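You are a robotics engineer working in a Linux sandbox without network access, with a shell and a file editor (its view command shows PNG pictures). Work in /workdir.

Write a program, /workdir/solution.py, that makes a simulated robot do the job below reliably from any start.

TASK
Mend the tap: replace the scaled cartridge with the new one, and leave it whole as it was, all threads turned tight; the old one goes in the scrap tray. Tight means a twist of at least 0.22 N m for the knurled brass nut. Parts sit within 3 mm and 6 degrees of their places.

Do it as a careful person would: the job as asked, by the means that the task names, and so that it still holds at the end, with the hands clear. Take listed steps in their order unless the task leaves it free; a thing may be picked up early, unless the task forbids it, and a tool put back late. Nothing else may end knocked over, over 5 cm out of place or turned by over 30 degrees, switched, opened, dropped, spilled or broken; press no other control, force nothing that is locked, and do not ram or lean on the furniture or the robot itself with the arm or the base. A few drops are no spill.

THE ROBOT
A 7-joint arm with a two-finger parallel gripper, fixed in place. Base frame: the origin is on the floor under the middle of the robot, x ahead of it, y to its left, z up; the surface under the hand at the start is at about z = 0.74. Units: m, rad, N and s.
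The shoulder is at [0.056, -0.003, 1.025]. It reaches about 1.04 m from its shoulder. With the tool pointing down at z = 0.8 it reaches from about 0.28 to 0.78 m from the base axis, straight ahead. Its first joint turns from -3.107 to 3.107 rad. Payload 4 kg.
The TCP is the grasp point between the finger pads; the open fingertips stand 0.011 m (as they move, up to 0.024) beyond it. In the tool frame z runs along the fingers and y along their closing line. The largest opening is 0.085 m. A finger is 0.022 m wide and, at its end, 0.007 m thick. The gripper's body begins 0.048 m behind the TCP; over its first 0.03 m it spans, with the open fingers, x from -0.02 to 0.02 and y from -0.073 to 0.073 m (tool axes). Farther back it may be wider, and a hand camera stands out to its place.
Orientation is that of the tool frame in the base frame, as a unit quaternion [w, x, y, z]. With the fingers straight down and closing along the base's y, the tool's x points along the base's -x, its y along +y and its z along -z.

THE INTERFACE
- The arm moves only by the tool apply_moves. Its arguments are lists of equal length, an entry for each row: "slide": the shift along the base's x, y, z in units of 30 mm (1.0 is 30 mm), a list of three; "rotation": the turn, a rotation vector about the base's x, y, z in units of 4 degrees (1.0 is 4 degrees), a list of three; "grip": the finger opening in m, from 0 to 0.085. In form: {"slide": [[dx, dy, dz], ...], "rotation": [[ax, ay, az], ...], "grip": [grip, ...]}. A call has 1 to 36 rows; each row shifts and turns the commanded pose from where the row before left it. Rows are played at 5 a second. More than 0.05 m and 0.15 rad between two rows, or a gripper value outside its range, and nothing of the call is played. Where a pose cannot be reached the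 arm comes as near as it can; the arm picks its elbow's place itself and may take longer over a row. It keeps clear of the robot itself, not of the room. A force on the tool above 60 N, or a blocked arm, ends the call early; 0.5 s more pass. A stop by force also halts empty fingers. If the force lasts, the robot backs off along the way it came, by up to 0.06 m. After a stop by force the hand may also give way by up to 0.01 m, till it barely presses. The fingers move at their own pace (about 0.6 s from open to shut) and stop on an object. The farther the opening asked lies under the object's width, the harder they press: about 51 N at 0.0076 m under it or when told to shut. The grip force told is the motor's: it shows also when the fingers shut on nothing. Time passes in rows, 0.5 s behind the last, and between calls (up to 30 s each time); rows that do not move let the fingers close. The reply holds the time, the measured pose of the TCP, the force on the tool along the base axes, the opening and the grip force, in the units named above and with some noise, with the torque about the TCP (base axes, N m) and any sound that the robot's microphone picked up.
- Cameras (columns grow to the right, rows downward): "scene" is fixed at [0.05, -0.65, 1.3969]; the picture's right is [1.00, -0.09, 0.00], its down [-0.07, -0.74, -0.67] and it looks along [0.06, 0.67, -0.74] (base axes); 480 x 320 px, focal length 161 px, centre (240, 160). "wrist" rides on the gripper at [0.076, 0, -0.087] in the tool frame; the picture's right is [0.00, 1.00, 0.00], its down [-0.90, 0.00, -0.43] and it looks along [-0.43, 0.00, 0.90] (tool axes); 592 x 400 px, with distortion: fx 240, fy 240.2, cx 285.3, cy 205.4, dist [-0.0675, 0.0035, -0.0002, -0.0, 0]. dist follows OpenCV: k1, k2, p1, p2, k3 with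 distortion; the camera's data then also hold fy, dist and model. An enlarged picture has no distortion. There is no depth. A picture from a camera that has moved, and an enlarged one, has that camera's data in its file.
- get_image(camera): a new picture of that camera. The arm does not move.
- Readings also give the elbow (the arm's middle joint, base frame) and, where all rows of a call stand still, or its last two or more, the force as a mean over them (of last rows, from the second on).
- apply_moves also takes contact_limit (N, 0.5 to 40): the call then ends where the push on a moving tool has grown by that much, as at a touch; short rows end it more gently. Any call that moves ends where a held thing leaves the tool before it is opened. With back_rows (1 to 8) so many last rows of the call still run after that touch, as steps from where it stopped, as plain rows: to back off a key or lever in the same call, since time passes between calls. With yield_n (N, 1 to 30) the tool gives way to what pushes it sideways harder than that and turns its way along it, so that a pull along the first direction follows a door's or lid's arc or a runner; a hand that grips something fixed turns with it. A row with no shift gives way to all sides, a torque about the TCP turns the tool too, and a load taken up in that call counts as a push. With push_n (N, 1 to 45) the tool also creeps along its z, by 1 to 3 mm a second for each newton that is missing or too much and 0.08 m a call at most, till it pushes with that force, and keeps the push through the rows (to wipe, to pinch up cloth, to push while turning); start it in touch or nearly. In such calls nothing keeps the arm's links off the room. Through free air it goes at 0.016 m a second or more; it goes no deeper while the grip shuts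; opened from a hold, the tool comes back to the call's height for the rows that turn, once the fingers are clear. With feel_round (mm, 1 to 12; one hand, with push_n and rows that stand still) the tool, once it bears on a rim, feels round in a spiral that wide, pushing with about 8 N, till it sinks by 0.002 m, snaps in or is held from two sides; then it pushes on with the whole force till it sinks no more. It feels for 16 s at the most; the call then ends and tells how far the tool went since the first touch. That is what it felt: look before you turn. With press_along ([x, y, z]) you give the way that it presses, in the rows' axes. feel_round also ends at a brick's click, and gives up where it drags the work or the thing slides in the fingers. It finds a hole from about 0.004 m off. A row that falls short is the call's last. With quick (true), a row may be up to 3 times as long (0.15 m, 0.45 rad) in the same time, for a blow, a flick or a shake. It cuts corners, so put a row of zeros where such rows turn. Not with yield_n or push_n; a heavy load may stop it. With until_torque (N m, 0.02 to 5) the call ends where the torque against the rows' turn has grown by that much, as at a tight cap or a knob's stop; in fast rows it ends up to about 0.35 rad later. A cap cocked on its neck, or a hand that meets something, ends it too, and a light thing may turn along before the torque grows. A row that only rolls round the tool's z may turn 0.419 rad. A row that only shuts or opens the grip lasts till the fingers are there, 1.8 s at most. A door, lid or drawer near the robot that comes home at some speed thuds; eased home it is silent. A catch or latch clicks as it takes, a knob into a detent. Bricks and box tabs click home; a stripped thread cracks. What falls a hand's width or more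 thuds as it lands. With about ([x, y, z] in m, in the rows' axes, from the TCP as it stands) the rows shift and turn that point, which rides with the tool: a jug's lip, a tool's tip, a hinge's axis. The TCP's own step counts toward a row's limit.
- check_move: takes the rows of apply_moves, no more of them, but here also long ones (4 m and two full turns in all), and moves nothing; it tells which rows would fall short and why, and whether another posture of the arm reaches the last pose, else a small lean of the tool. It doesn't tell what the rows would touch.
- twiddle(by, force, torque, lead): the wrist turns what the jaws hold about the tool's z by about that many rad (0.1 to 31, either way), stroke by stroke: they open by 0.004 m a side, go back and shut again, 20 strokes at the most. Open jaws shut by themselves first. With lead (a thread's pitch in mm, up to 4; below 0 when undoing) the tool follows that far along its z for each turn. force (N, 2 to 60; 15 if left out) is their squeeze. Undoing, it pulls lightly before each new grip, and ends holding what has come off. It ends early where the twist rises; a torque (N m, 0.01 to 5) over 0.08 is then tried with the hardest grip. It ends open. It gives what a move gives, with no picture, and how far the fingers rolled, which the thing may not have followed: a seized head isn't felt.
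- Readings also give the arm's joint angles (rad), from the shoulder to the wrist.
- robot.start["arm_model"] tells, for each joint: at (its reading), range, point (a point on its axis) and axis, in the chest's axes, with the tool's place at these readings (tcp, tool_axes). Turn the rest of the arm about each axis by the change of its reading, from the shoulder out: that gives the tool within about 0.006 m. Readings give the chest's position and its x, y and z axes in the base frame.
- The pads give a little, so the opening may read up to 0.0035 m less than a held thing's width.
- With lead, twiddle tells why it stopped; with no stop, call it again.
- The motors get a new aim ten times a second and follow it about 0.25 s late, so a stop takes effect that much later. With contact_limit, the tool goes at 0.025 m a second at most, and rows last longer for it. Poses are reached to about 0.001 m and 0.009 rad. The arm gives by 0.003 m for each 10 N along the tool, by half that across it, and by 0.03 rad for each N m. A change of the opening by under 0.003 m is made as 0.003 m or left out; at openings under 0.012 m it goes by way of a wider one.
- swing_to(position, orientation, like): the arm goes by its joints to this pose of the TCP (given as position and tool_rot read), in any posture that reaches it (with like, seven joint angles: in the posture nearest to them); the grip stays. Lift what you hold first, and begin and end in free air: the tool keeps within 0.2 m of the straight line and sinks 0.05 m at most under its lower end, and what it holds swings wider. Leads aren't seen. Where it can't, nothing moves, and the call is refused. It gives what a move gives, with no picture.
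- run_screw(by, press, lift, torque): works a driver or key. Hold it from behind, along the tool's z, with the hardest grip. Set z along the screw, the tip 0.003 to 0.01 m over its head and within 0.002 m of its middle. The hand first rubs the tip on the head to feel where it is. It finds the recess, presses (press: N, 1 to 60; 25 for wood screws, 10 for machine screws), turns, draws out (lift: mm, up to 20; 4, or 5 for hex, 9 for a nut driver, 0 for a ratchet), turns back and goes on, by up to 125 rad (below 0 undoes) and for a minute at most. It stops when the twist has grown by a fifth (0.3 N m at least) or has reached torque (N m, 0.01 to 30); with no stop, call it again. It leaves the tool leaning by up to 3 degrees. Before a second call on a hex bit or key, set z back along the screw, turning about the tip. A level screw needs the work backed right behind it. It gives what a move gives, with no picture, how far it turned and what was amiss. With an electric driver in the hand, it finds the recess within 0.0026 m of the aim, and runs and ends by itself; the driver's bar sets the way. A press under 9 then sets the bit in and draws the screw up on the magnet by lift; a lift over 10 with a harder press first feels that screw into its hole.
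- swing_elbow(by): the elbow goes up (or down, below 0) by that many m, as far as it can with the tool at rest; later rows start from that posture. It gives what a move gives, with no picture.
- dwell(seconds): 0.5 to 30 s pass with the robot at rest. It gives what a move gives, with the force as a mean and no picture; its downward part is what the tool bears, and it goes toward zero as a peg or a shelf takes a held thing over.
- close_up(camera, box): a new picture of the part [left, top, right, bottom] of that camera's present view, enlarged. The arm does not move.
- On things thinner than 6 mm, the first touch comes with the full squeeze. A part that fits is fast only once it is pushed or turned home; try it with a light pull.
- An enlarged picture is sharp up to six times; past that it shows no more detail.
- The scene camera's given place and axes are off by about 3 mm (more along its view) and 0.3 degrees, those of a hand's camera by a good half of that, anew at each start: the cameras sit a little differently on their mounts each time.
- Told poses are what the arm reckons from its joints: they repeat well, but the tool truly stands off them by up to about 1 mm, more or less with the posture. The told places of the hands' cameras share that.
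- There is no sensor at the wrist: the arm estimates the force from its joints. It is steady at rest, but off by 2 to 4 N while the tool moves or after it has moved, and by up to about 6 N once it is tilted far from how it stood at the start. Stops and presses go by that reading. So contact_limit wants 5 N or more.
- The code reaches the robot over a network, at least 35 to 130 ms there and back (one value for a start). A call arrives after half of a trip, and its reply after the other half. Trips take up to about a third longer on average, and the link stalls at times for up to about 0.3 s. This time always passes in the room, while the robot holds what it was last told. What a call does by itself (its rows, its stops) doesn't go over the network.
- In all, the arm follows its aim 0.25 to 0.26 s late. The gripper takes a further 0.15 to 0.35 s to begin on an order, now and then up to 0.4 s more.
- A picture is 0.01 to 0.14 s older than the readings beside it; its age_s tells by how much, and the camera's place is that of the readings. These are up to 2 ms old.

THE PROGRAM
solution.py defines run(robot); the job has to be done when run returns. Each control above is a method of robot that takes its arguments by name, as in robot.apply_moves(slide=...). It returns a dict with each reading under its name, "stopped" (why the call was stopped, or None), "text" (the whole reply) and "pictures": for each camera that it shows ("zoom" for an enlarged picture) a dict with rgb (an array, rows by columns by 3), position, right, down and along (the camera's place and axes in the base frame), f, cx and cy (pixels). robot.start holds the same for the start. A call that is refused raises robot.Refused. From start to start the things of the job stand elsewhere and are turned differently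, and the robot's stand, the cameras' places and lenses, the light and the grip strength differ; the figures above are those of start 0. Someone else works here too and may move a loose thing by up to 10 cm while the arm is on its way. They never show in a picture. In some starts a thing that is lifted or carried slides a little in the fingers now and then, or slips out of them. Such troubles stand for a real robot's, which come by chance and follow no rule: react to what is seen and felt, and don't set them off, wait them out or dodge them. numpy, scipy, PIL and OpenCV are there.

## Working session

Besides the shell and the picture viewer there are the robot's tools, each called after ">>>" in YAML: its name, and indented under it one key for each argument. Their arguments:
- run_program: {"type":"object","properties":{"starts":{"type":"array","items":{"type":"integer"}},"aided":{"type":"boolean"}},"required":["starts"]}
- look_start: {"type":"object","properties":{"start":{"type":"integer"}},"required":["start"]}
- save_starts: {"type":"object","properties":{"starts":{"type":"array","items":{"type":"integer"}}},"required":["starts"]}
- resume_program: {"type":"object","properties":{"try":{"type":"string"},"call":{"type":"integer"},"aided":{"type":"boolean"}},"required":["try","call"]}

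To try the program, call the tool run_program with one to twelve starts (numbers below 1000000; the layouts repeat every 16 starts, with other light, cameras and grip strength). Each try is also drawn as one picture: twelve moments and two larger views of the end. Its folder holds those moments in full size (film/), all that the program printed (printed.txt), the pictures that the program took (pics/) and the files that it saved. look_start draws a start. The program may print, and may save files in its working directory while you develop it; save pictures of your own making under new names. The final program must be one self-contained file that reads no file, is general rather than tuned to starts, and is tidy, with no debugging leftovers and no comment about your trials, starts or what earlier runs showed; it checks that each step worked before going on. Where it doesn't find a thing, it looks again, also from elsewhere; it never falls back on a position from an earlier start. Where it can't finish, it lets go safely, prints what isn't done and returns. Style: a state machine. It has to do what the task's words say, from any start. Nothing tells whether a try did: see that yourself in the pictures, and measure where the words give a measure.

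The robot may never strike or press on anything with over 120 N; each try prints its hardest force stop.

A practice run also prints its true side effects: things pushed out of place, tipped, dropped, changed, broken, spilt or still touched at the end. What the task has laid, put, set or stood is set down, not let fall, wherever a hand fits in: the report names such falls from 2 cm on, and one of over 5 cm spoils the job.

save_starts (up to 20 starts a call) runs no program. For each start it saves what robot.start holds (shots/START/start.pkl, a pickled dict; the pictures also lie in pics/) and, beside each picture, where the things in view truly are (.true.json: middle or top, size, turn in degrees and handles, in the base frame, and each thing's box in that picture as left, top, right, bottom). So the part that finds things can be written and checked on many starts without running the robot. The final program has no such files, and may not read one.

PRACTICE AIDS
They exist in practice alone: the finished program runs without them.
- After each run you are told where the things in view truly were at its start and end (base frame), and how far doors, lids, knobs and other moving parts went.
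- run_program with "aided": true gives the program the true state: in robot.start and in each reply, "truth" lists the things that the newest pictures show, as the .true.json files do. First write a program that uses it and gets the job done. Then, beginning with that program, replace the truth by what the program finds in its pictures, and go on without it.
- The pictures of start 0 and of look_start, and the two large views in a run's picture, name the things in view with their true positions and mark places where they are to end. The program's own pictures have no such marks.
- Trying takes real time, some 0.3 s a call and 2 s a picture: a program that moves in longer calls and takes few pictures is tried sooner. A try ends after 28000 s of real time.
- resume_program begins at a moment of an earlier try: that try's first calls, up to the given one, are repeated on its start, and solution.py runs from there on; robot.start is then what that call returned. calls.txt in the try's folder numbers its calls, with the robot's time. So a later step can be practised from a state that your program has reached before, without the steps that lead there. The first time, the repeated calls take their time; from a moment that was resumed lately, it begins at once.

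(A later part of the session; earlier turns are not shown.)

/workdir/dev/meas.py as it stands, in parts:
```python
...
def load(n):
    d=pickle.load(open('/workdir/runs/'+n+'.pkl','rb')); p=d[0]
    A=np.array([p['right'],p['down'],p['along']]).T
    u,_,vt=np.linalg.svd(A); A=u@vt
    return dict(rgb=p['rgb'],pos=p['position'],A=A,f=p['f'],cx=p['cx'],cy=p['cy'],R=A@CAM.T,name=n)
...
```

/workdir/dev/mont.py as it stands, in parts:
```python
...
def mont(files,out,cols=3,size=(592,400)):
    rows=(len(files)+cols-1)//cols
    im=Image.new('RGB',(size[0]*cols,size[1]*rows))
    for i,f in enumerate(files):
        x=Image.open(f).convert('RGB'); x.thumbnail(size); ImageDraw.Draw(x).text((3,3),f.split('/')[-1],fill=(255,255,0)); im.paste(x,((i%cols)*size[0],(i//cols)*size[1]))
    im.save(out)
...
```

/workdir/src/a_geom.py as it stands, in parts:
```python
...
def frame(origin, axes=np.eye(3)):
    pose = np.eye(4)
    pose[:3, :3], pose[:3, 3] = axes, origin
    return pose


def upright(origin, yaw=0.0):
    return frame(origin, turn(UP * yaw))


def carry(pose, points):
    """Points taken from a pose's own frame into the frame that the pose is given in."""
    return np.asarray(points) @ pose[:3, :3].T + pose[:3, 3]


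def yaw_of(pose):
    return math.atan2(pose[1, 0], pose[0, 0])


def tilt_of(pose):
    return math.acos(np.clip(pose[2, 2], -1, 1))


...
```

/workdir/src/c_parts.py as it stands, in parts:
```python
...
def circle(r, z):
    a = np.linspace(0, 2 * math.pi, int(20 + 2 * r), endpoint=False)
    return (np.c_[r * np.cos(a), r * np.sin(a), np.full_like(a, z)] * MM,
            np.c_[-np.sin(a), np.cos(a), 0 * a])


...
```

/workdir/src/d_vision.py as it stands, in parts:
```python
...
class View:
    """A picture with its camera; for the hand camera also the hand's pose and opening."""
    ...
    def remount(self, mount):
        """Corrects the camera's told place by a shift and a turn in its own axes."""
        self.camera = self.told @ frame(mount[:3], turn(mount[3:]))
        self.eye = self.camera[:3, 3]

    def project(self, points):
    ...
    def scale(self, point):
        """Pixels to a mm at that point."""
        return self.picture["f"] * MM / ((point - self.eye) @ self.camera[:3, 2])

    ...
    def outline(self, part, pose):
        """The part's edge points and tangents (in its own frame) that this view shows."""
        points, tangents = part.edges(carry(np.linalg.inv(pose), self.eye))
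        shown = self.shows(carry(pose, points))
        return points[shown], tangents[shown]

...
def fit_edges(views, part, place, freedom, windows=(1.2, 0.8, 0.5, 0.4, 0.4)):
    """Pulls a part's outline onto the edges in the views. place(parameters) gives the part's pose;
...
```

```bash
cd /workdir; cat src/c_parts.py src/d_vision.py; cat dev/t1.py
```

```text
# ---------------------------------------------------------------------------- the parts

@dataclass(eq=False)
class Part:
    """A part as drawn (mm, z up from its foot, x to its key or handle), and where it is now."""
    name: str
    colour: str
    profile: list       # (z, inner radius, outer radius) of its turned body
    circles: list       # (radius, z) of its round edges
    width: float        # between the pads
    hold: float         # height of the fingertips as they hold it
    seat: float         # height of its foot over the bench when it is fitted
    lines: list = field(default_factory=list)    # straight edges, by their ends
    barrels: list = field(default_factory=list)  # (radius, z from, z to) of plain round walls
    handle: float = 0.0                          # how far a handle stands out along x
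    keyed: bool = False                          # it has a key and is held by its square stem
    pose: np.ndarray = None

    @property
    def height(self):
        return self.profile[-1][0] * MM

    @property
    def radius(self):
        return max(outer for _, _, outer in self.profile) * MM

    def contains(self, points):
        z, inner, outer = np.array(self.profile, float).T * MM
        r, h = np.hypot(points[..., 0], points[..., 1]), points[..., 2]
        skin = 0.3 * MM
        return ((h > skin) & (h < z[-1] - skin) & (r > np.interp(h, z, inner) + skin)
                & (r < np.minimum(np.interp(h, z, outer), np.interp(h + skin, z, outer)) - skin))

    def edges(self, eye):
        """Points and tangents of the edges that show from a place in the part's own frame."""
        pieces = [circle(*c) for c in self.circles] + [segment(*ends) for ends in self.lines]
        for r, z0, z1 in self.barrels:
            if flat(eye) > 1.5 * r * MM:
                for side in (-1, 1):
                    rim = r * heading(math.atan2(eye[1], eye[0])
                                      + side * math.acos(r * MM / flat(eye)))
                    pieces.append(segment(at_height(rim, z0), at_height(rim, z1)))
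        points, tangents = (np.vstack(column) for column in zip(*pieces))
        shown = ~self.contains(sight_lines(points, eye)).any(axis=1)
        return points[shown], tangents[shown]


def circle(r, z):
    a = np.linspace(0, 2 * math.pi, int(20 + 2 * r), endpoint=False)
    return (np.c_[r * np.cos(a), r * np.sin(a), np.full_like(a, z)] * MM,
            np.c_[-np.sin(a), np.cos(a), 0 * a])


def segment(a, b):
    a, b = np.array(a, float), np.array(b, float)
    length = np.linalg.norm(b - a)
    count = int(3 + length / 4)
    share = (np.arange(count)[:, None] + 0.7) / (count + 0.4)
    return (a + share * (b - a)) * MM, np.tile((b - a) / length, (count, 1))


def mirrored(lines):
    return lines + [tuple((x, -y, z) for x, y, z in ends) for ends in lines]


def sight_lines(points, eye):
    """Samples along the way from each point to the eye."""
    way = eye - points
    way /= np.linalg.norm(way, axis=1, keepdims=True)
    return points[:, None] + way[:, None] * np.geomspace(1, 90, 36)[:, None] * MM


def cartridge(name, colour):
    return Part(name, colour, width=9, hold=58, seat=68, keyed=True,
                profile=[(0, -1, 17.5), (35.6, -1, 17.5), (35.7, -1, 12.3), (49.5, -1, 12.3),
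                         (49.6, -1, 9), (55.8, -1, 9), (55.9, -1, 5.5), (78, -1, 5.5)],
                circles=[(17.4, 0.3), (17.4, 35.4), (12.2, 49.3), (9, 49.8)],
                barrels=[(17.5, 6, 34)],
                lines=[((20.5, -2.5, 31), (20.5, 2.5, 31))]
                + mirrored([((18, 2.5, 31), (20.5, 2.5, 31))]))


def tap_parts():
    """The parts in the order in which they come off, and the new cartridge."""
    lever = Part("lever", "chrome", width=46.6, hold=1.5, seat=130, handle=90 * MM,
                 profile=[(0, -1, 23.5), (14, -1, 23.5), (21.8, -1, 17.8)],
                 circles=[(17.8, 21.8), (23.5, 0)], barrels=[(23.5, 1, 13)],
                 lines=mirrored([((25, 13.3, 20.5), (82, 11.4, 30.5))]))
    dome = Part("dome", "chrome", width=54, hold=3.5, seat=88,
                profile=[(0, 25, 27), (21, 25, 27), (30, 22, 24.5), (38.3, 16, 17.5)],
                circles=[(16, 38.3), (27, 0)], barrels=[(27, 1, 20)])
    ring = Part("limit ring", "red", width=28, hold=1.5, seat=118,
                profile=[(0, 9.5, 14), (9, 9.5, 14)],
                circles=[(9.5, 9), (13.9, 9), (9.5, 0), (14, 0)])
    nut = Part("nut", "brass", width=48.6, hold=2, seat=92.3,
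               profile=[(0, 21.5, 24.5), (12, 21.5, 24.5), (12.1, 13.2, 24.5), (14.3, 13.2, 24.5),
                        (14.4, 13.2, 19), (18, 13.2, 19)],
               circles=[(13.2, 18), (19, 18), (24.5, 14.3), (24.6, 0)])
    return (lever, dome, ring, nut, cartridge("old cartridge", "scale"),
            cartridge("new cartridge", "blue"))


BLOCK_TOP = 15.5
BLOCK = Part("block", "wood", width=0, hold=0, seat=0, circles=[],
             profile=[(0, -1, 0), (14, -1, 0), (15, -1, 29), (163, -1, 29)],
             lines=mirrored([((-49.9, 74.7, BLOCK_TOP), (49.9, 74.7, BLOCK_TOP)),
                             ((-29.6, 109.6, 3), (29.6, 109.6, 3))]
                            + [((s * 49.9, 30, BLOCK_TOP), (s * 49.9, 74.7, BLOCK_TOP))
                               for s in (-1, 1)]
                            + [((s * 29.6, 83, 3), (s * 29.6, 109.6, 3)) for s in (-1, 1)]))
SPOUT_LENGTH, SPOUT_TOP = 0.125, 0.10
NECK_TOP = 0.10
TRAY_SIZE, TRAY_FLOOR, TRAY_RIM = np.array([0.132, 0.102]), 0.004, 0.03
THREAD_PITCH = 1.5


# ---------------------------------------------------------------------------- seeing

def nudged(delta, about):
    """The motion by a shift and a rotation vector that are given in the frame `about`."""
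    return about @ frame(delta[:3], turn(delta[3:])) @ np.linalg.inv(about)


def colour_mask(rgb, colour):
    r, g, b = np.moveaxis(np.asarray(rgb, np.float32) + 1, -1, 0)
    high, low = np.maximum(np.maximum(r, g), b), np.minimum(np.minimum(r, g), b)
    return {
        "blue": lambda: (r < 0.58 * b) & (g < 0.85 * b) & (b > 30),
        "red": lambda: (np.maximum(g, b) < 0.55 * r) & (r > 45),
        "wood": lambda: (g > 0.6 * r) & (g < 0.9 * r) & (b > 0.28 * r) & (b < 0.7 * r) & (r > 85),
        "brass": lambda: (g > 0.55 * r) & (g < 1.02 * r) & (b < 0.62 * g) & (r > 35),
        "scale": lambda: (g > 0.8 * r) & (b > 0.55 * r) & (b < 0.88 * r) & (r > 60),
        "chrome": lambda: low > 0.6 * high,
        "grey": lambda: (low > 0.72 * high) & (high > 28),
    }[colour]()


class View:
    """A picture with its camera; for the hand camera also the hand's pose and opening."""

    def __init__(self, picture, tool=None, gap=None, mount=np.zeros(6)):
        self.picture, self.tool, self.gap = picture, tool, gap
        axes = np.array([picture["right"], picture["down"], picture["along"]]).T
        self.told = frame(picture["position"], Rotation.from_matrix(axes).as_matrix())
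        self.rgb = picture["rgb"].astype(np.float32)
        self.remount(mount)

    def remount(self, mount):
        """Corrects the camera's told place by a shift and a turn in its own axes."""
        self.camera = self.told @ frame(mount[:3], turn(mount[3:]))
        self.eye = self.camera[:3, 3]

    def project(self, points):
        local = (points - self.eye) @ self.camera[:3, :3]
        depth = np.maximum(local[..., 2], 0.01)
        x, y = local[..., 0] / depth, local[..., 1] / depth
        p = self.picture
        if p.get("dist") is not None:
            k1, k2, p1, p2, k3 = p["dist"]
            r2 = np.minimum(x * x + y * y, 3.0)
            gain = 1 + r2 * (k1 + r2 * (k2 + r2 * k3))
            x, y = (x * gain + 2 * p1 * x * y + p2 * (r2 + 2 * x * x),
                    y * gain + 2 * p2 * x * y + p1 * (r2 + 2 * y * y))
        return np.stack([p["cx"] + p["f"] * x, p["cy"] + p.get("fy", p["f"]) * y], -1) - 0.5

    def scale(self, point):
        """Pixels to a mm at that point."""
        return self.picture["f"] * MM / ((point - self.eye) @ self.camera[:3, 2])

    def frames(self, pixels):
        rows, columns = self.rgb.shape[:2]
        return ((pixels > 1) & (pixels < [columns - 2, rows - 2])).all(axis=-1)

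    def hand_hides(self, points):
        if self.tool is None:
            return np.zeros(len(points), bool)
        to_tool = np.linalg.inv(self.tool)
        eye, local = carry(to_tool, self.eye), carry(to_tool, points)
        hidden = np.zeros(len(points), bool)
        tip, half = fingertip(self.gap), self.gap / 2 + 0.3 * MM
        for low, high in (((-0.0115, half, -0.05), (0.0115, half + 0.009, tip + 0.5 * MM)),
                          ((-0.018, half + 0.002, -0.05), (0.018, half + 0.022, tip - 0.022)),
                          ((-0.02, half + 0.002, -0.08), (0.02, 0.075, tip - 0.04)),
                          ((-0.038, 0, -0.15), (0.021, 0.045, -0.046))):
            for side in ((1, 1, 1), (1, -1, 1)):
                way = (local - eye) * side + 1e-9
                a, b = (low - eye * side) / way, (high - eye * side) / way
                enter, leave = np.minimum(a, b).max(axis=1), np.maximum(a, b).min(axis=1)
                hidden |= (enter < leave) & (enter < 1) & (leave > 0)
        return hidden

    def shows(self, points):
        return self.frames(self.project(points)) & ~self.hand_hides(points)

    def colours(self, points):
        return sample(self.rgb, self.project(points))

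    def outline(self, part, pose):
        """The part's edge points and tangents (in its own frame) that this view shows."""
        points, tangents = part.edges(carry(np.linalg.inv(pose), self.eye))
        shown = self.shows(carry(pose, points))
        return points[shown], tangents[shown]

    def normals(self, points, tangents):
        pixels = self.project(points)
        along = self.project(points + tangents * 0.2 * MM) - pixels
        along /= np.linalg.norm(along, axis=-1, keepdims=True) + 1e-9
        return pixels, along[..., ::-1] * [-1, 1]

    def score(self, outline, poses, blur):
        """For each pose, how well the outline lies on edges of the picture (0 to 1).
        blur is in mm at the part."""
        points, tangents = outline
        if len(points) < 8:
            return np.zeros(len(poses))
        sigma = max(0.8, blur * self.scale(poses[0][:3, 3]))
        soft = cv2.GaussianBlur(self.rgb, (0, 0), sigma)
        gx, gy = (cv2.Sobel(soft, -1, *order) * sigma / 8 for order in ((1, 0), (0, 1)))
        tensor = np.stack([(gx * gx).mean(-1), (gx * gy).mean(-1), (gy * gy).mean(-1)], -1)
        scores = []
        for batch in np.array_split(poses, 1 + len(poses) // 1500):
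            axes = batch[:, :3, :3].transpose(0, 2, 1)
            pixels, n = self.normals(points @ axes + batch[:, None, :3, 3], tangents @ axes)
            xx, xy, yy = np.moveaxis(sample(tensor, pixels), -1, 0)
            across = xx * n[..., 0] ** 2 + 2 * xy * n[..., 0] * n[..., 1] + yy * n[..., 1] ** 2
            edge = np.sqrt(np.abs(across)) - 1.5 * np.sqrt(np.abs(xx + yy - across))
            edge = np.maximum(edge, 0) * self.frames(pixels)
            scores.append((edge / (edge + 5)).mean(axis=1))
        return np.concatenate(scores)

    def nearest_edges(self, points, tangents, window):
        """The edge next to each outline point, looked for `window` mm across the outline."""
        pixels, normal = self.normals(points, tangents)
        window = max(1.5, window * self.scale(points.mean(axis=0)))
        offsets = np.arange(-window - 1.5, window + 1.51, 0.25)
        line = pixels[:, None] + offsets[:, None] * normal[:, None]
        along = (normal[:, ::-1] * [1, -1])[:, None]
        soft = cv2.GaussianBlur(self.rgb, (0, 0), 0.8)
        profile = sum(sample(soft, line + k * along) for k in (-3, -1.5, 0, 1.5, 3)) / 5
        slope = np.linalg.norm(profile[:, 8:] - profile[:, :-8], axis=-1)
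        offsets = offsets[4:-4]
        peaks = slope == ndimage.maximum_filter1d(slope, 7, axis=1)
        peaks[:, [0, -1]] = False
        weight = peaks * np.sqrt(slope) * np.exp(-(offsets / window) ** 2)
        best = weight.argmax(axis=1)
        strength = (slope * peaks)[np.arange(len(best)), best]
        trust = np.clip((strength - 5) / 15, 0, 1)
        return pixels + normal * offsets[best][:, None], normal, trust


def sample(image, pixels):
    """The image's values at pixels given in an array of any shape."""
    listed = np.asarray(pixels, np.float32).reshape(-1, 2)
    grid = np.pad(listed, ((0, -len(listed) % 1024), (0, 0))).reshape(-1, 1024, 2)
    values = cv2.remap(image, grid, None, cv2.INTER_LINEAR, borderMode=cv2.BORDER_REPLICATE)
    return values.reshape(-1, 3)[:len(listed)].reshape(*pixels.shape[:-1], 3)


def fit_edges(views, part, place, freedom, windows=(1.2, 0.8, 0.5, 0.4, 0.4)):
    """Pulls a part's outline onto the edges in the views. place(parameters) gives the part's pose;
    freedom tells how far each parameter is likely to be from zero. Gives the parameters and the
    share of the outline that ends up on an edge."""
    x, share = np.zeros(len(freedom)), 0.0
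    for window in windows:
        pose = place(x * freedom)
        seen = []
        for view in views:
            points, tangents = view.outline(part, pose)
            if len(points) >= 8:
                found = view.nearest_edges(carry(pose, points), tangents @ pose[:3, :3].T, window)
                seen.append((view, points, *found, view.scale(pose[:3, 3])))
        if not seen:
            return x * freedom, 0.0

        def misses(y):
            moved = place(y * freedom)
            return np.concatenate([((view.project(carry(moved, points)) - edge) * normal).sum(1)
                                   / scale for view, points, edge, normal, _, scale in seen])

        trust = np.concatenate([entry[4] for entry in seen])
        for _ in range(3):
            miss = misses(x)
            slopes = np.stack([(misses(x + 1e-3 * e) - miss) / 1e-3 for e in np.eye(len(x))], 1)
            weight = trust / (1 + (miss / (0.4 * window)) ** 2) / 0.4 ** 2
            x = x - np.linalg.solve(slopes.T @ (slopes * weight[:, None]) + np.eye(len(x)),
                                    slopes.T @ (weight * miss) + x)
        share = float(np.mean((np.abs(misses(x)) < 0.75 * window) & (trust > 0.15)))
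    place(x * freedom)
    return x * freedom, share


def refine(views, part, pose, freedom, about=None, **options):
    """Fits a pose that is already nearly right; freedom is in mm and degrees in the frame about."""
    about = frame(pose[:3, 3]) if about is None else about
    delta, share = fit_edges(views, part, lambda d: nudged(d, about) @ pose,
                             np.multiply(freedom, [MM] * 3 + [DEG] * 3), **options)
    return nudged(delta, about) @ pose, share


def pose_grid(pose, about, *ranges):
    """All poses from shifts (mm) and turns (degrees) in the frame about; a range is (most, step)."""
    axes = [np.arange(-(most // step), most // step + 1) * step for most, step in ranges]
    deltas = np.stack(np.meshgrid(*axes, indexing="ij"), -1).reshape(-1, 6)
    motions = np.tile(np.eye(4), (len(deltas), 1, 1))
    motions[:, :3, :3], motions[:, :3, 3] = turn(deltas[:, 3:] * DEG), deltas[:, :3] * MM
    return about @ motions @ np.linalg.inv(about) @ pose


def best_poses(poses, scores, count, apart=2.5 * MM):
    """The best poses that lie apart from each other."""
    scores, chosen = scores.copy(), []
    while len(chosen) < count and scores.max() > 0:
        chosen.append(poses[scores.argmax()])
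        scores[np.linalg.norm(poses[:, :3, 3] - chosen[-1][:3, 3], axis=1) < apart] = 0
    return chosen


FIXED = (0, 1)


class Plan:
    """A view redrawn from above, on a level square of the given height."""
    CELL = 0.002

    def __init__(self, view, centre, half, z):
        self.corner = at_height(centre, z) - [half, half, 0]
        count = int(2 * half / self.CELL)
        self.points = self.point(np.stack(np.meshgrid(np.arange(count), np.arange(count)), -1))
        self.rgb = view.colours(self.points)
        self.seen = view.shows(self.points.reshape(-1, 3)).reshape(count, count)
        grey = self.seen & colour_mask(self.rgb, "grey")
        light = cv2.GaussianBlur(self.rgb.mean(axis=-1), (0, 0), 0.8)
        self.light = light / (np.median(light[grey]) if grey.any() else 1)
        self.bench = grey & (self.light > 0.45) & (self.light < 1.75)

    def point(self, cell):
        cell = np.asarray(cell, float)
        return self.corner + np.concatenate([cell, 0 * cell[..., :1]], -1) * self.CELL

    def blobs(self, mask, smallest, largest, bridge=0.006):
        """Patches of the mask with the bench round them, as (middle, sides, yaw of the long side)."""
        size = 2 * int(bridge / self.CELL / 2) + 1
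        disc = cv2.getStructuringElement(cv2.MORPH_ELLIPSE, (size, size))
        mask = cv2.morphologyEx((mask & self.seen).astype(np.uint8), cv2.MORPH_CLOSE, disc)
        found = []
        for contour in cv2.findContours(mask, cv2.RETR_EXTERNAL, cv2.CHAIN_APPROX_NONE)[0]:
            middle, sides, angle = cv2.minAreaRect(contour)
            sides = (np.array(sides) + 1) * self.CELL
            if sides.min() < smallest or sides.max() > largest:
                continue
            body = cv2.fillConvexPoly(np.zeros_like(mask), cv2.convexHull(contour), 1)
            near, far = (cv2.dilate(body, np.ones((n, n), np.uint8)) > 0 for n in (7, 19))
            if (self.bench & far & ~near).sum() > 0.3 * (far & ~near).sum():
                found.append((self.point(middle), np.sort(sides)[::-1],
                              (angle + 90 * (sides[1] > sides[0])) * DEG))
        return sorted(found, key=lambda blob: -blob[1].prod())

import sys,pickle,json
src=''.join(open('/workdir/src/'+n).read() for n in ('a_geom.py','b_arm.py','c_parts.py','d_vision.py')); exec(src)
ims=[]
for s in range(16):
    st=pickle.load(open(f'/workdir/shots/{s}/start.pkl','rb')); tr={t['name']:t for t in json.load(open(f'/workdir/shots/{s}/pics/000_wrist.true.json'))['things']}
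    class R: start=st
    a=Arm(R); line=f'{s:2d}'
    for cam in ('wrist','scene'):
        v=View(st['pictures'][cam],*((a.pose,a.gap) if cam=='wrist' else ()))
        for col,z,lo,hi,br,key in (('wood',.0155,.06,.2,.05,tr['chrome dome']['centre']),('red',.02,.07,.19,.01,tr['scrap tray']['top']),('blue',.025,.018,.09,.01,tr['new cartridge']['centre'])):
            p=Plan(v,a.shoulder,0.95,BENCH+z); b=p.blobs(colour_mask(p.rgb,col),lo,hi,br)
            line+=' | '+col[0]+' '+','.join('%.0f(%.0fx%.0f)'%(flat(m-key)*1e3,*(sd*1e3)) for m,sd,y in b)
        line+=' ||'
    print(line, st['pictures']['scene'].get('dist'))
```

```bash
cd /workdir; cat dev/base.py; cat dev/mont.py; ls runs/014_start0 runs/008_start0 runs/007_start0 runs/006_start0 runs/005_start0 runs/003_start0 | head -120; python3 -c "
import json;print(json.dumps(json.load(open('shots/0/pics/000_wrist.true.json'))))"
```

```text
import numpy as np, cv2, math, pickle
from scipy.spatial.transform import Rotation as Rot
rad=math.radians
def R_of(r):
    w,x,y,z=r['tool_rot']; return Rot.from_quat([x,y,z,w]).as_matrix()
def Rz(a): return Rot.from_rotvec([0,0,a]).as_matrix()
def down(yaw,pitch=0.0):
    return Rz(yaw)@Rot.from_rotvec([0,-pitch,0]).as_matrix()@np.diag([-1.,1,-1])
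def Z(z): return np.array([0,0,z])
def tip(g): return 0.011+0.057*(math.sqrt(1-(g/0.114-0.087)**2)-0.7525)
STD=('time_s','position','tool_rot','ft_force','moment','finger_gap','grasp_force','joint angles','elbow','chest position','chest axes','mean force','stops so far',"joints allow a turn about the tool's z of")
class Arm:
    def __init__(s,robot):
        s.r=robot; s.last=robot.start; s.grip=0.085 if s.last['grasp_force']<3 else 0.0; s.sync()
    def sync(s): s.cp=s.p; s.cR=s.R
    @property
    def p(s): return np.array(s.last['position'])
    @property
    def R(s): return R_of(s.last)
    def log(s,tag):
        r=s.last
        extra=[l[:110] for l in r['text'].split('\n') if l.split(':')[0] not in STD]
        tilt=np.degrees(s.R[:2,2])
        print(tag,'%.0fs'%r['time_s'],'p %.1f %.1f %.1f'%tuple(s.p*1e3),'e %.1f %.1f %.1f'%tuple((s.cp-s.p)*1e3),'yaw %.1f tl %.1f %.1f'%(np.degrees(s.yaw),*tilt),'F',*r['ft_force'],'M',*r['moment'],'g %.1f'%(r['finger_gap']*1e3),r['grasp_force'],*extra)
    @property
    def yaw(s):
        y=s.R[:,1]; return math.atan2(-y[0],y[1])
    def go(s,p=None,R=None,grip=None,step=0.03,rstep=0.12,tag=None,hold=0,**kw):
        p=s.cp if p is None else np.array(p,float); R=s.cR if R is None else R
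        if grip is not None: s.grip=grip
        d=p-s.cp; w=Rot.from_matrix(R@s.cR.T).as_rotvec()
        n=max(1,int(np.ceil(max(np.linalg.norm(d)/step,np.linalg.norm(w)/rstep))))
        rows=[(d/n,w/n)]*n+[(np.zeros(3),np.zeros(3))]*hold
        for i in range(0,len(rows),36):
            c=rows[i:i+36]
            s.last=s.r.apply_moves(slide=[list(a/0.03) for a,b in c],rotation=[list(b/math.radians(4)) for a,b in c],grip=[s.grip]*len(c),**kw)
            if s.last['stopped']: break
        s.cp,s.cR=p,R
        if s.last['stopped'] or 'push_n' in kw or 'yield_n' in kw:
            if 'on the row' in s.last['text'] and np.linalg.norm(d)>0:
                u=d/np.linalg.norm(d); s.cp=p+u*((s.p-p)@u)
            else: s.sync()
        if tag or (s.last['stopped'] and 'contact_limit' not in kw): s.log(tag or 'stop')
        return s.last
    def rel(s,d,**kw): return s.go(s.cp+np.array(d),**kw)
    def call(s,name,**kw):
        s.last=getattr(s.r,name)(**kw); s.sync(); s.log(name); return s.last
    def pic(s,cam='wrist',box=None,name=None):
        r=s.r.get_image(camera=cam) if box is None else s.r.close_up(camera=cam,box=[int(b) for b in box])
        pic=r['pictures'][cam if box is None else 'zoom']
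        if name:
            cv2.imwrite(name+'.png',pic['rgb'][:,:,::-1]); pickle.dump((pic,{k:v for k,v in r.items() if k!='pictures'},s.last['position'],s.last['tool_rot']),open(name+'.pkl','wb'))
        return pic
def project(pic,P):
    d=np.atleast_2d(P)-pic['position']; z=d@pic['along']; x=d@pic['right']/z; y=d@pic['down']/z
    if 'dist' in pic:
        k1,k2,p1,p2,k3=pic['dist']; r2=x*x+y*y; g=1+k1*r2+k2*r2**2+k3*r2**3
        x,y=x*g+2*p1*x*y+p2*(r2+2*x*x),y*g+p1*(r2+2*y*y)+2*p2*x*y
    return np.stack([pic['cx']+pic['f']*x,pic['cy']+pic.get('fy',pic['f'])*y],-1)
def zoom_at(a,P,half,name,cam='wrist',pic=None):
    pic=pic or a.pic(cam)
    u,v=project(pic,P)[0]
    return a.pic(cam,[u-half*1.48,v-half,u+half*1.48,v+half],name)
def tr(a,*names):
    r=a.r.get_image(camera='wrist')
    for t in r.get('truth',[]):
        if any(n in t['name'] for n in names): print('   T',t['name'],t['centre'],t['yaw'],t['tilt'],t['foot_top_z'])
import sys
from PIL import Image, ImageDraw
def mont(files,out,cols=3,size=(592,400)):
    rows=(len(files)+cols-1)//cols
    im=Image.new('RGB',(size[0]*cols,size[1]*rows))
    for i,f in enumerate(files):
        x=Image.open(f).convert('RGB'); x.thumbnail(size); ImageDraw.Draw(x).text((3,3),f.split('/')[-1],fill=(255,255,0)); im.paste(x,((i%cols)*size[0],(i//cols)*size[1]))
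    im.save(out)
if __name__=='__main__':
    d=sys.argv[1]; n=sys.argv[2:]
    mont([f'{d}/{x}.png' for x in n],'/workdir/pics/m.png',cols=3 if len(n)>4 else 2)
runs/003_start0:
board.pkl
board.png
board2.pkl
board2.png
board2_z0.pkl
board2_z0.png
board2_z1.pkl
board2_z1.png
board2_z2.pkl
board2_z2.png
board2_z3.pkl
board2_z3.png
board_z.pkl
board_z.png
calls.txt
cart.pkl
cart.png
cart2.pkl
cart2.png
cart2_z.pkl
cart2_z.png
cart_z.pkl
cart_z.png
film
film.png
pics
printed.txt
side.pkl
side.png
side_z.pkl
side_z.png
solution.py
top.pkl
top.png
top_z.pkl
top_z.png

runs/005_start0:
calls.txt
d0.pkl
d0.png
d0_z.pkl
d0_z.png
d2.pkl
d2.png
dome.pkl
dome.png
film
film.png
g0.pkl
g0.png
g1.pkl
g1.png
g2.pkl
g2.png
lever.pkl
lever.png
pics
printed.txt
r0.pkl
r0.png
r0_z.pkl
r0_z.png
solution.py
top.pkl
top.png
top_z.pkl
top_z.png

runs/006_start0:
calls.txt
dome.pkl
dome.png
film
film.png
lever.pkl
lever.png
nut0.pkl
nut0.png
nut1.pkl
nut1.png
pics
printed.txt
ring.pkl
ring.png
ring_h.pkl
ring_h.png
solution.py

runs/007_start0:
calls.txt
empty.pkl
empty.png
film
film.png
new0.pkl
new0.png
new1.pkl
new1.png
nut.pkl
nut.png
old0.pkl
old0.png
old_h.pkl
old_h.png
pics
printed.txt
solution.py

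runs/008_start0:
calls.txt
film
film.png
new0.pkl
new0.png
new_h.pkl
new_h.png
new_h2.pkl
new_h2.png
{"time_s": 0.0, "things": [{"name": "new cartridge", "centre": [0.323, -0.442, 0.779], "size": [0.035, 0.038, 0.078], "yaw": 59.0, "tilt": 0, "foot_top_z": [0.74, 0.818], "box": [232, 191, 248, 214]}, {"name": "chrome dome", "centre": [0.453, -0.452, 0.848], "size": [0.054, 0.054, 0.039], "yaw": -135.0, "tilt": 0, "foot_top_z": [0.828, 0.867], "box": [221, 254, 247, 271]}, {"name": "tap lever", "centre": [0.429, -0.429, 0.886], "size": [0.047, 0.113, 0.033], "yaw": -135.0, "tilt": 0, "foot_top_z": [0.87, 0.903], "box": [219, 259, 261, 290]}, {"name": "scrap tray", "top": [0.264, -0.582, 0.744], "size": [0.126, 0.096], "yaw": -135.0}]}
```

View /workdir/start0/pics/000_wrist.png

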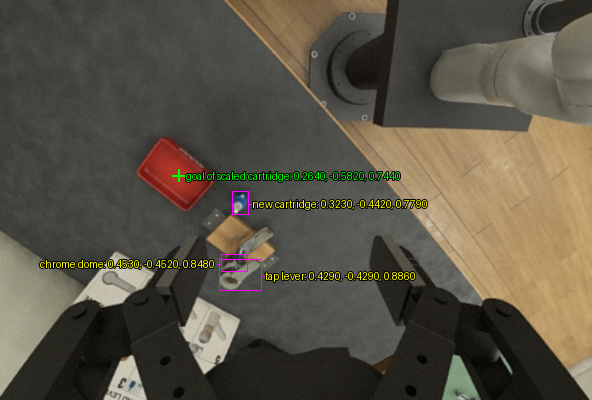

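```bash
cd /workdir; ls runs/008_start0/*.pkl runs/014_start0/*.pkl | xargs -n1 basename | tr '\n' ' '; python3 - <<'E'
import sys; sys.path.insert(0,'dev')
from mont import mont
import glob
f=sorted(glob.glob('runs/014_start0/*.pkl'))
mont([x[:-4]+'.png' for x in f][:20],'pics/m.png',cols=4,size=(444,300))
E
```

```text
new0.pkl new_h.pkl new_h2.pkl new_in.pkl nut.pkl nut1.pkl nut_h.pkl blk-30.pkl blk135.pkl blk225.pkl blk300.pkl blk45.pkl blkt.pkl s_dome.pkl s_lever.pkl s_nut.pkl s_ring.pkl s_tap.pkl 
```

View /workdir/pics/m.png

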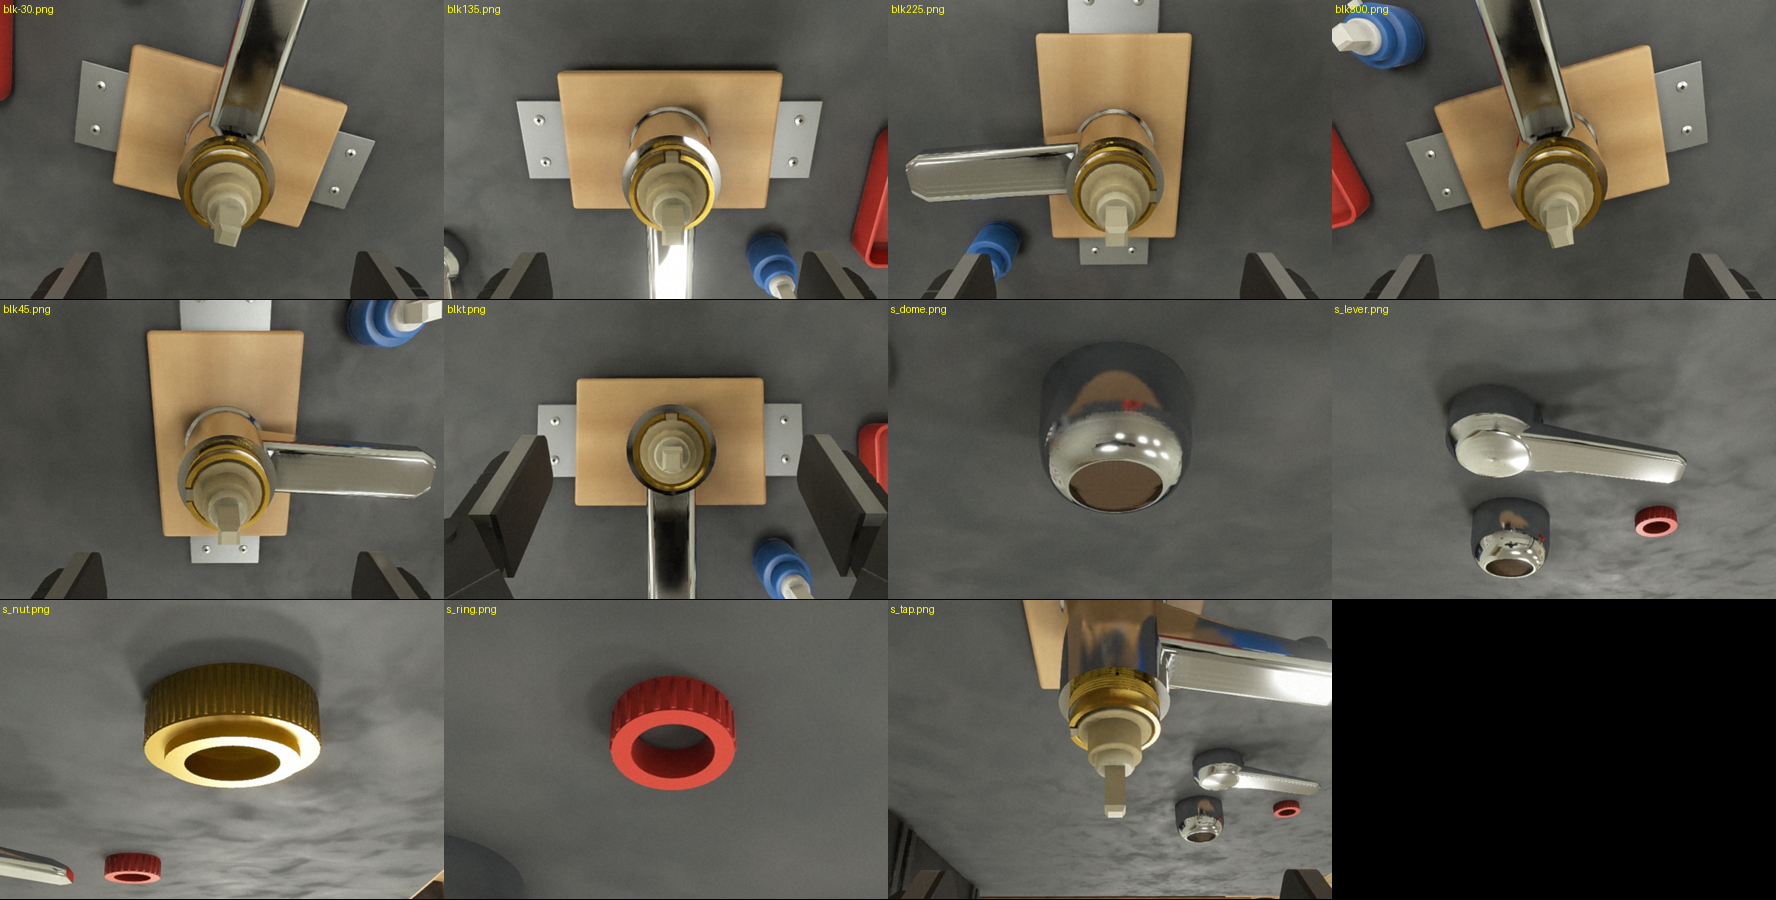

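```bash
cd /workdir; cat > dev/off.py <<'E'
"""Offline helpers: load the program's source and saved pictures."""
import sys,pickle,json,glob,time,os
from dataclasses import replace
for n in sorted(glob.glob('/workdir/src/[a-y]_*.py')): exec(compile(open(n).read(),n,'exec'))
sys.path.insert(0,'/workdir/dev')
from mont import mont
def load(path,gap=0.085,mount=np.zeros(6)):
    pic,rep,pos,rot=pickle.load(open(path,'rb'))
    w,x,y,z=rot
    return View(pic,frame(pos,Rotation.from_quat([x,y,z,w]).as_matrix()),gap,mount)
def draw(view,items,name):
    im=cv2.resize(view.picture['rgb'][:,:,::-1].copy(),None,fx=2,fy=2,interpolation=cv2.INTER_CUBIC)
    for part,pose in items:
        pts,_=view.outline(part,pose)
        for u,v in view.project(carry(pose,pts)): cv2.circle(im,(int(round((u+.5)*2*8-4)),int(round((v+.5)*2*8-4))),14,(0,255,0),-1,cv2.LINE_AA,3)
    cv2.imwrite(name,im); return name
def ps(pose): return '(%.1f %.1f %.1f) yaw %.1f tilt %.1f'%(*(pose[:3,3]*1e3),yaw_of(pose)/DEG,tilt_of(pose)/DEG)
E
cat > dev/t2.py <<'E'
exec(open('/workdir/dev/off.py').read())
vs=[load(f'runs/014_start0/{n}.pkl') for n in ('blk135','blk45','blk225','blk-30','blk300','blkt')]
for v in vs: print(ps(v.tool), v.picture['f'], v.scale(np.array([.452,-.452,.755])))
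def calib(views,pose):
    def place(x):
        for v in views: v.remount(x[3:])
        return upright(pose[:3,3]+[x[0],x[1],0],yaw_of(pose)+x[2])
    x,share=fit_edges(views,BLOCK,place,np.array([10*MM,10*MM,5*DEG]+[3*MM]*3+[.25*DEG]*3),windows=(7,5,3,2,1,.6,.6))
    return place(x),x[3:],share
for idx in ([0,1,2],[0,1,2,3,4,5],[0,3],[1,2],[0,1,2,5],[0,3,4]):
    t=time.time(); p,m,s=calib([vs[i] for i in idx],upright([.454,-.451,.74],133*DEG)); print(idx,ps(p),np.round(m[:3]*1e3,2),np.round(m[3:]/DEG,2),round(s,2),round(time.time()-t,2))
p,m,s=calib(vs,p); np.save('dev/mount0.npy',m)
mont([draw(v,[(BLOCK,p)],f'pics/o{i}.png') for i,v in enumerate(vs)],'pics/m.png',cols=3)
E
python3 dev/t2.py
```

```text
(452.2 -452.6 919.8) yaw -44.7 tilt 179.6 482.8 1.8587623718809574
(453.1 -452.9 920.5) yaw -134.8 tilt 179.7 482.6 1.8574388213639774
(452.3 -452.8 920.3) yaw 45.0 tilt 179.7 480.8 1.8508921897512902
(452.9 -452.8 919.9) yaw 150.2 tilt 180.0 480.9 1.855480955297898
(452.5 -452.8 920.0) yaw 120.2 tilt 179.7 482.6 1.8629936091131711
(452.4 -452.9 929.9) yaw -45.0 tilt 150.0 482.1 1.6910749657485857
[0, 1, 2] (452.3 -453.1 740.0) yaw 135.2 tilt 0.0 [-2.85  4.11 -1.58] [0.05 0.15 0.13] 0.96 0.07
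[0, 1, 2, 3, 4, 5] (452.3 -452.9 740.0) yaw 135.0 tilt 0.0 [-2.21  3.9  -1.65] [-0.01 -0.02  0.21] 0.93 0.13
[0, 3] (452.2 -452.9 740.0) yaw 135.2 tilt 0.0 [-2.61  3.38 -1.82] [-0.1   0.1   0.08] 0.91 0.05
[1, 2] (452.4 -453.1 740.0) yaw 135.2 tilt 0.0 [-2.01  4.59 -1.54] [ 0.13 -0.    0.03] 0.94 0.04
[0, 1, 2, 5] (452.3 -453.0 740.0) yaw 135.0 tilt 0.0 [-2.48  3.95 -1.64] [0.02 0.06 0.23] 0.96 0.08
[0, 3, 4] (452.3 -452.8 740.0) yaw 135.2 tilt 0.0 [-2.92  2.33 -1.87] [-0.33  0.13  0.09] 0.9 0.06
```

View /workdir/pics/m.png

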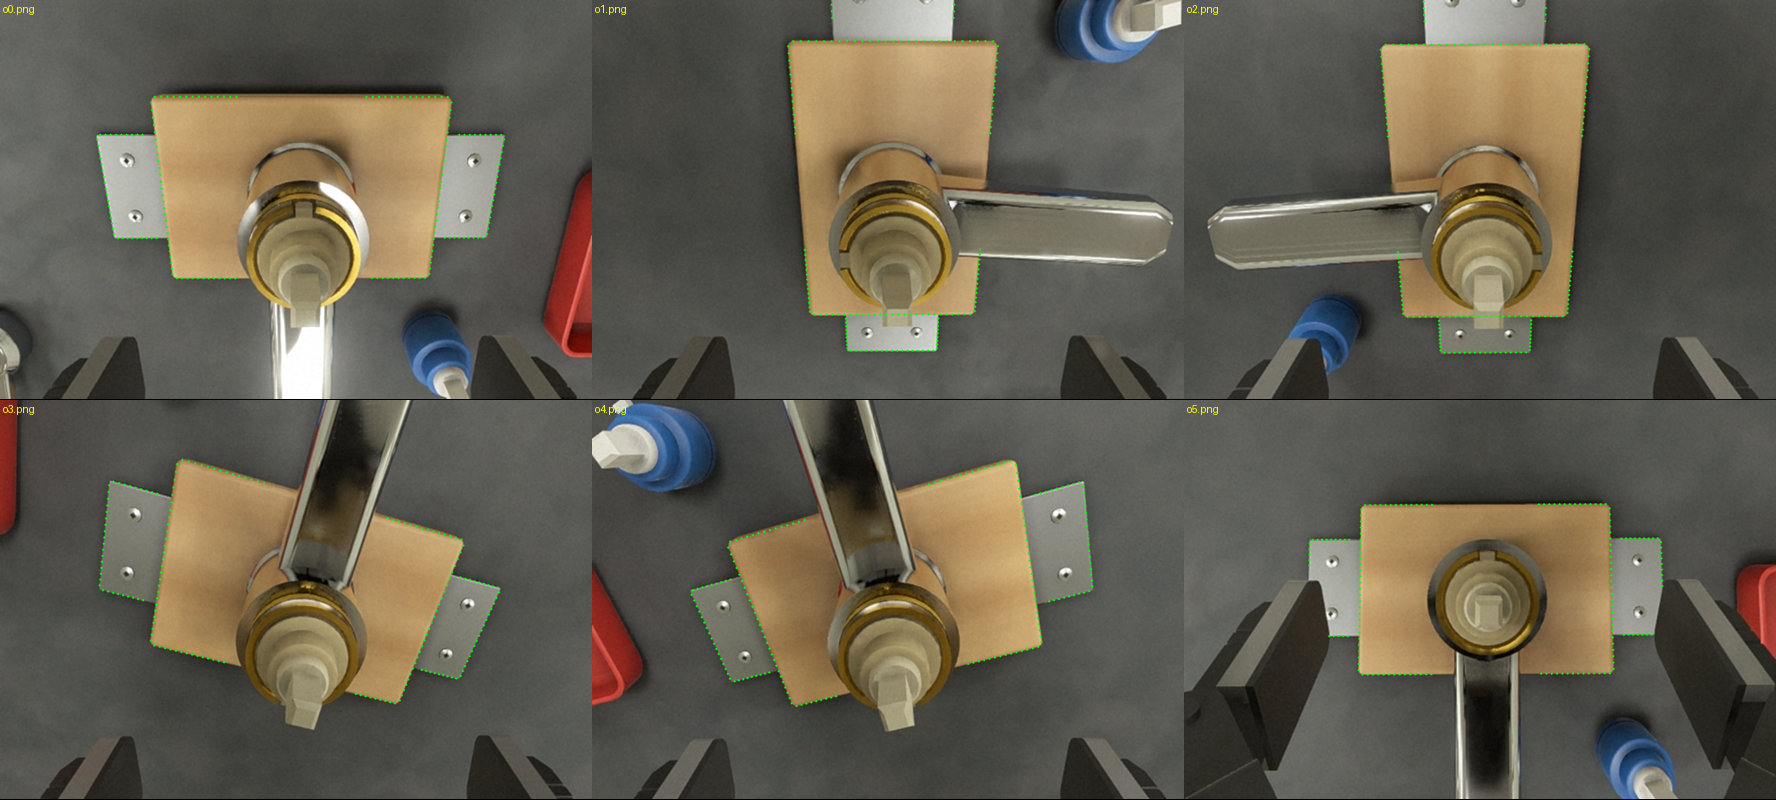

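```bash
cd /workdir; python3 - <<'E'
import sys; sys.path.insert(0,'dev')
from mont import mont
f=['005_start0/'+n for n in 'top_z g0 g1 d0_z d2 dome lever r0_z'.split()]+['006_start0/'+n for n in 'dome lever ring ring_h'.split()]+['007_start0/'+n for n in 'empty new0 new1 nut old_h'.split()]+['008_start0/'+n for n in 'new_h new_h2 nut_h'.split()]
mont(['runs/'+x+'.png' for x in f],'pics/m.png',cols=5,size=(385,260))
E
```

```text
(no output)
```

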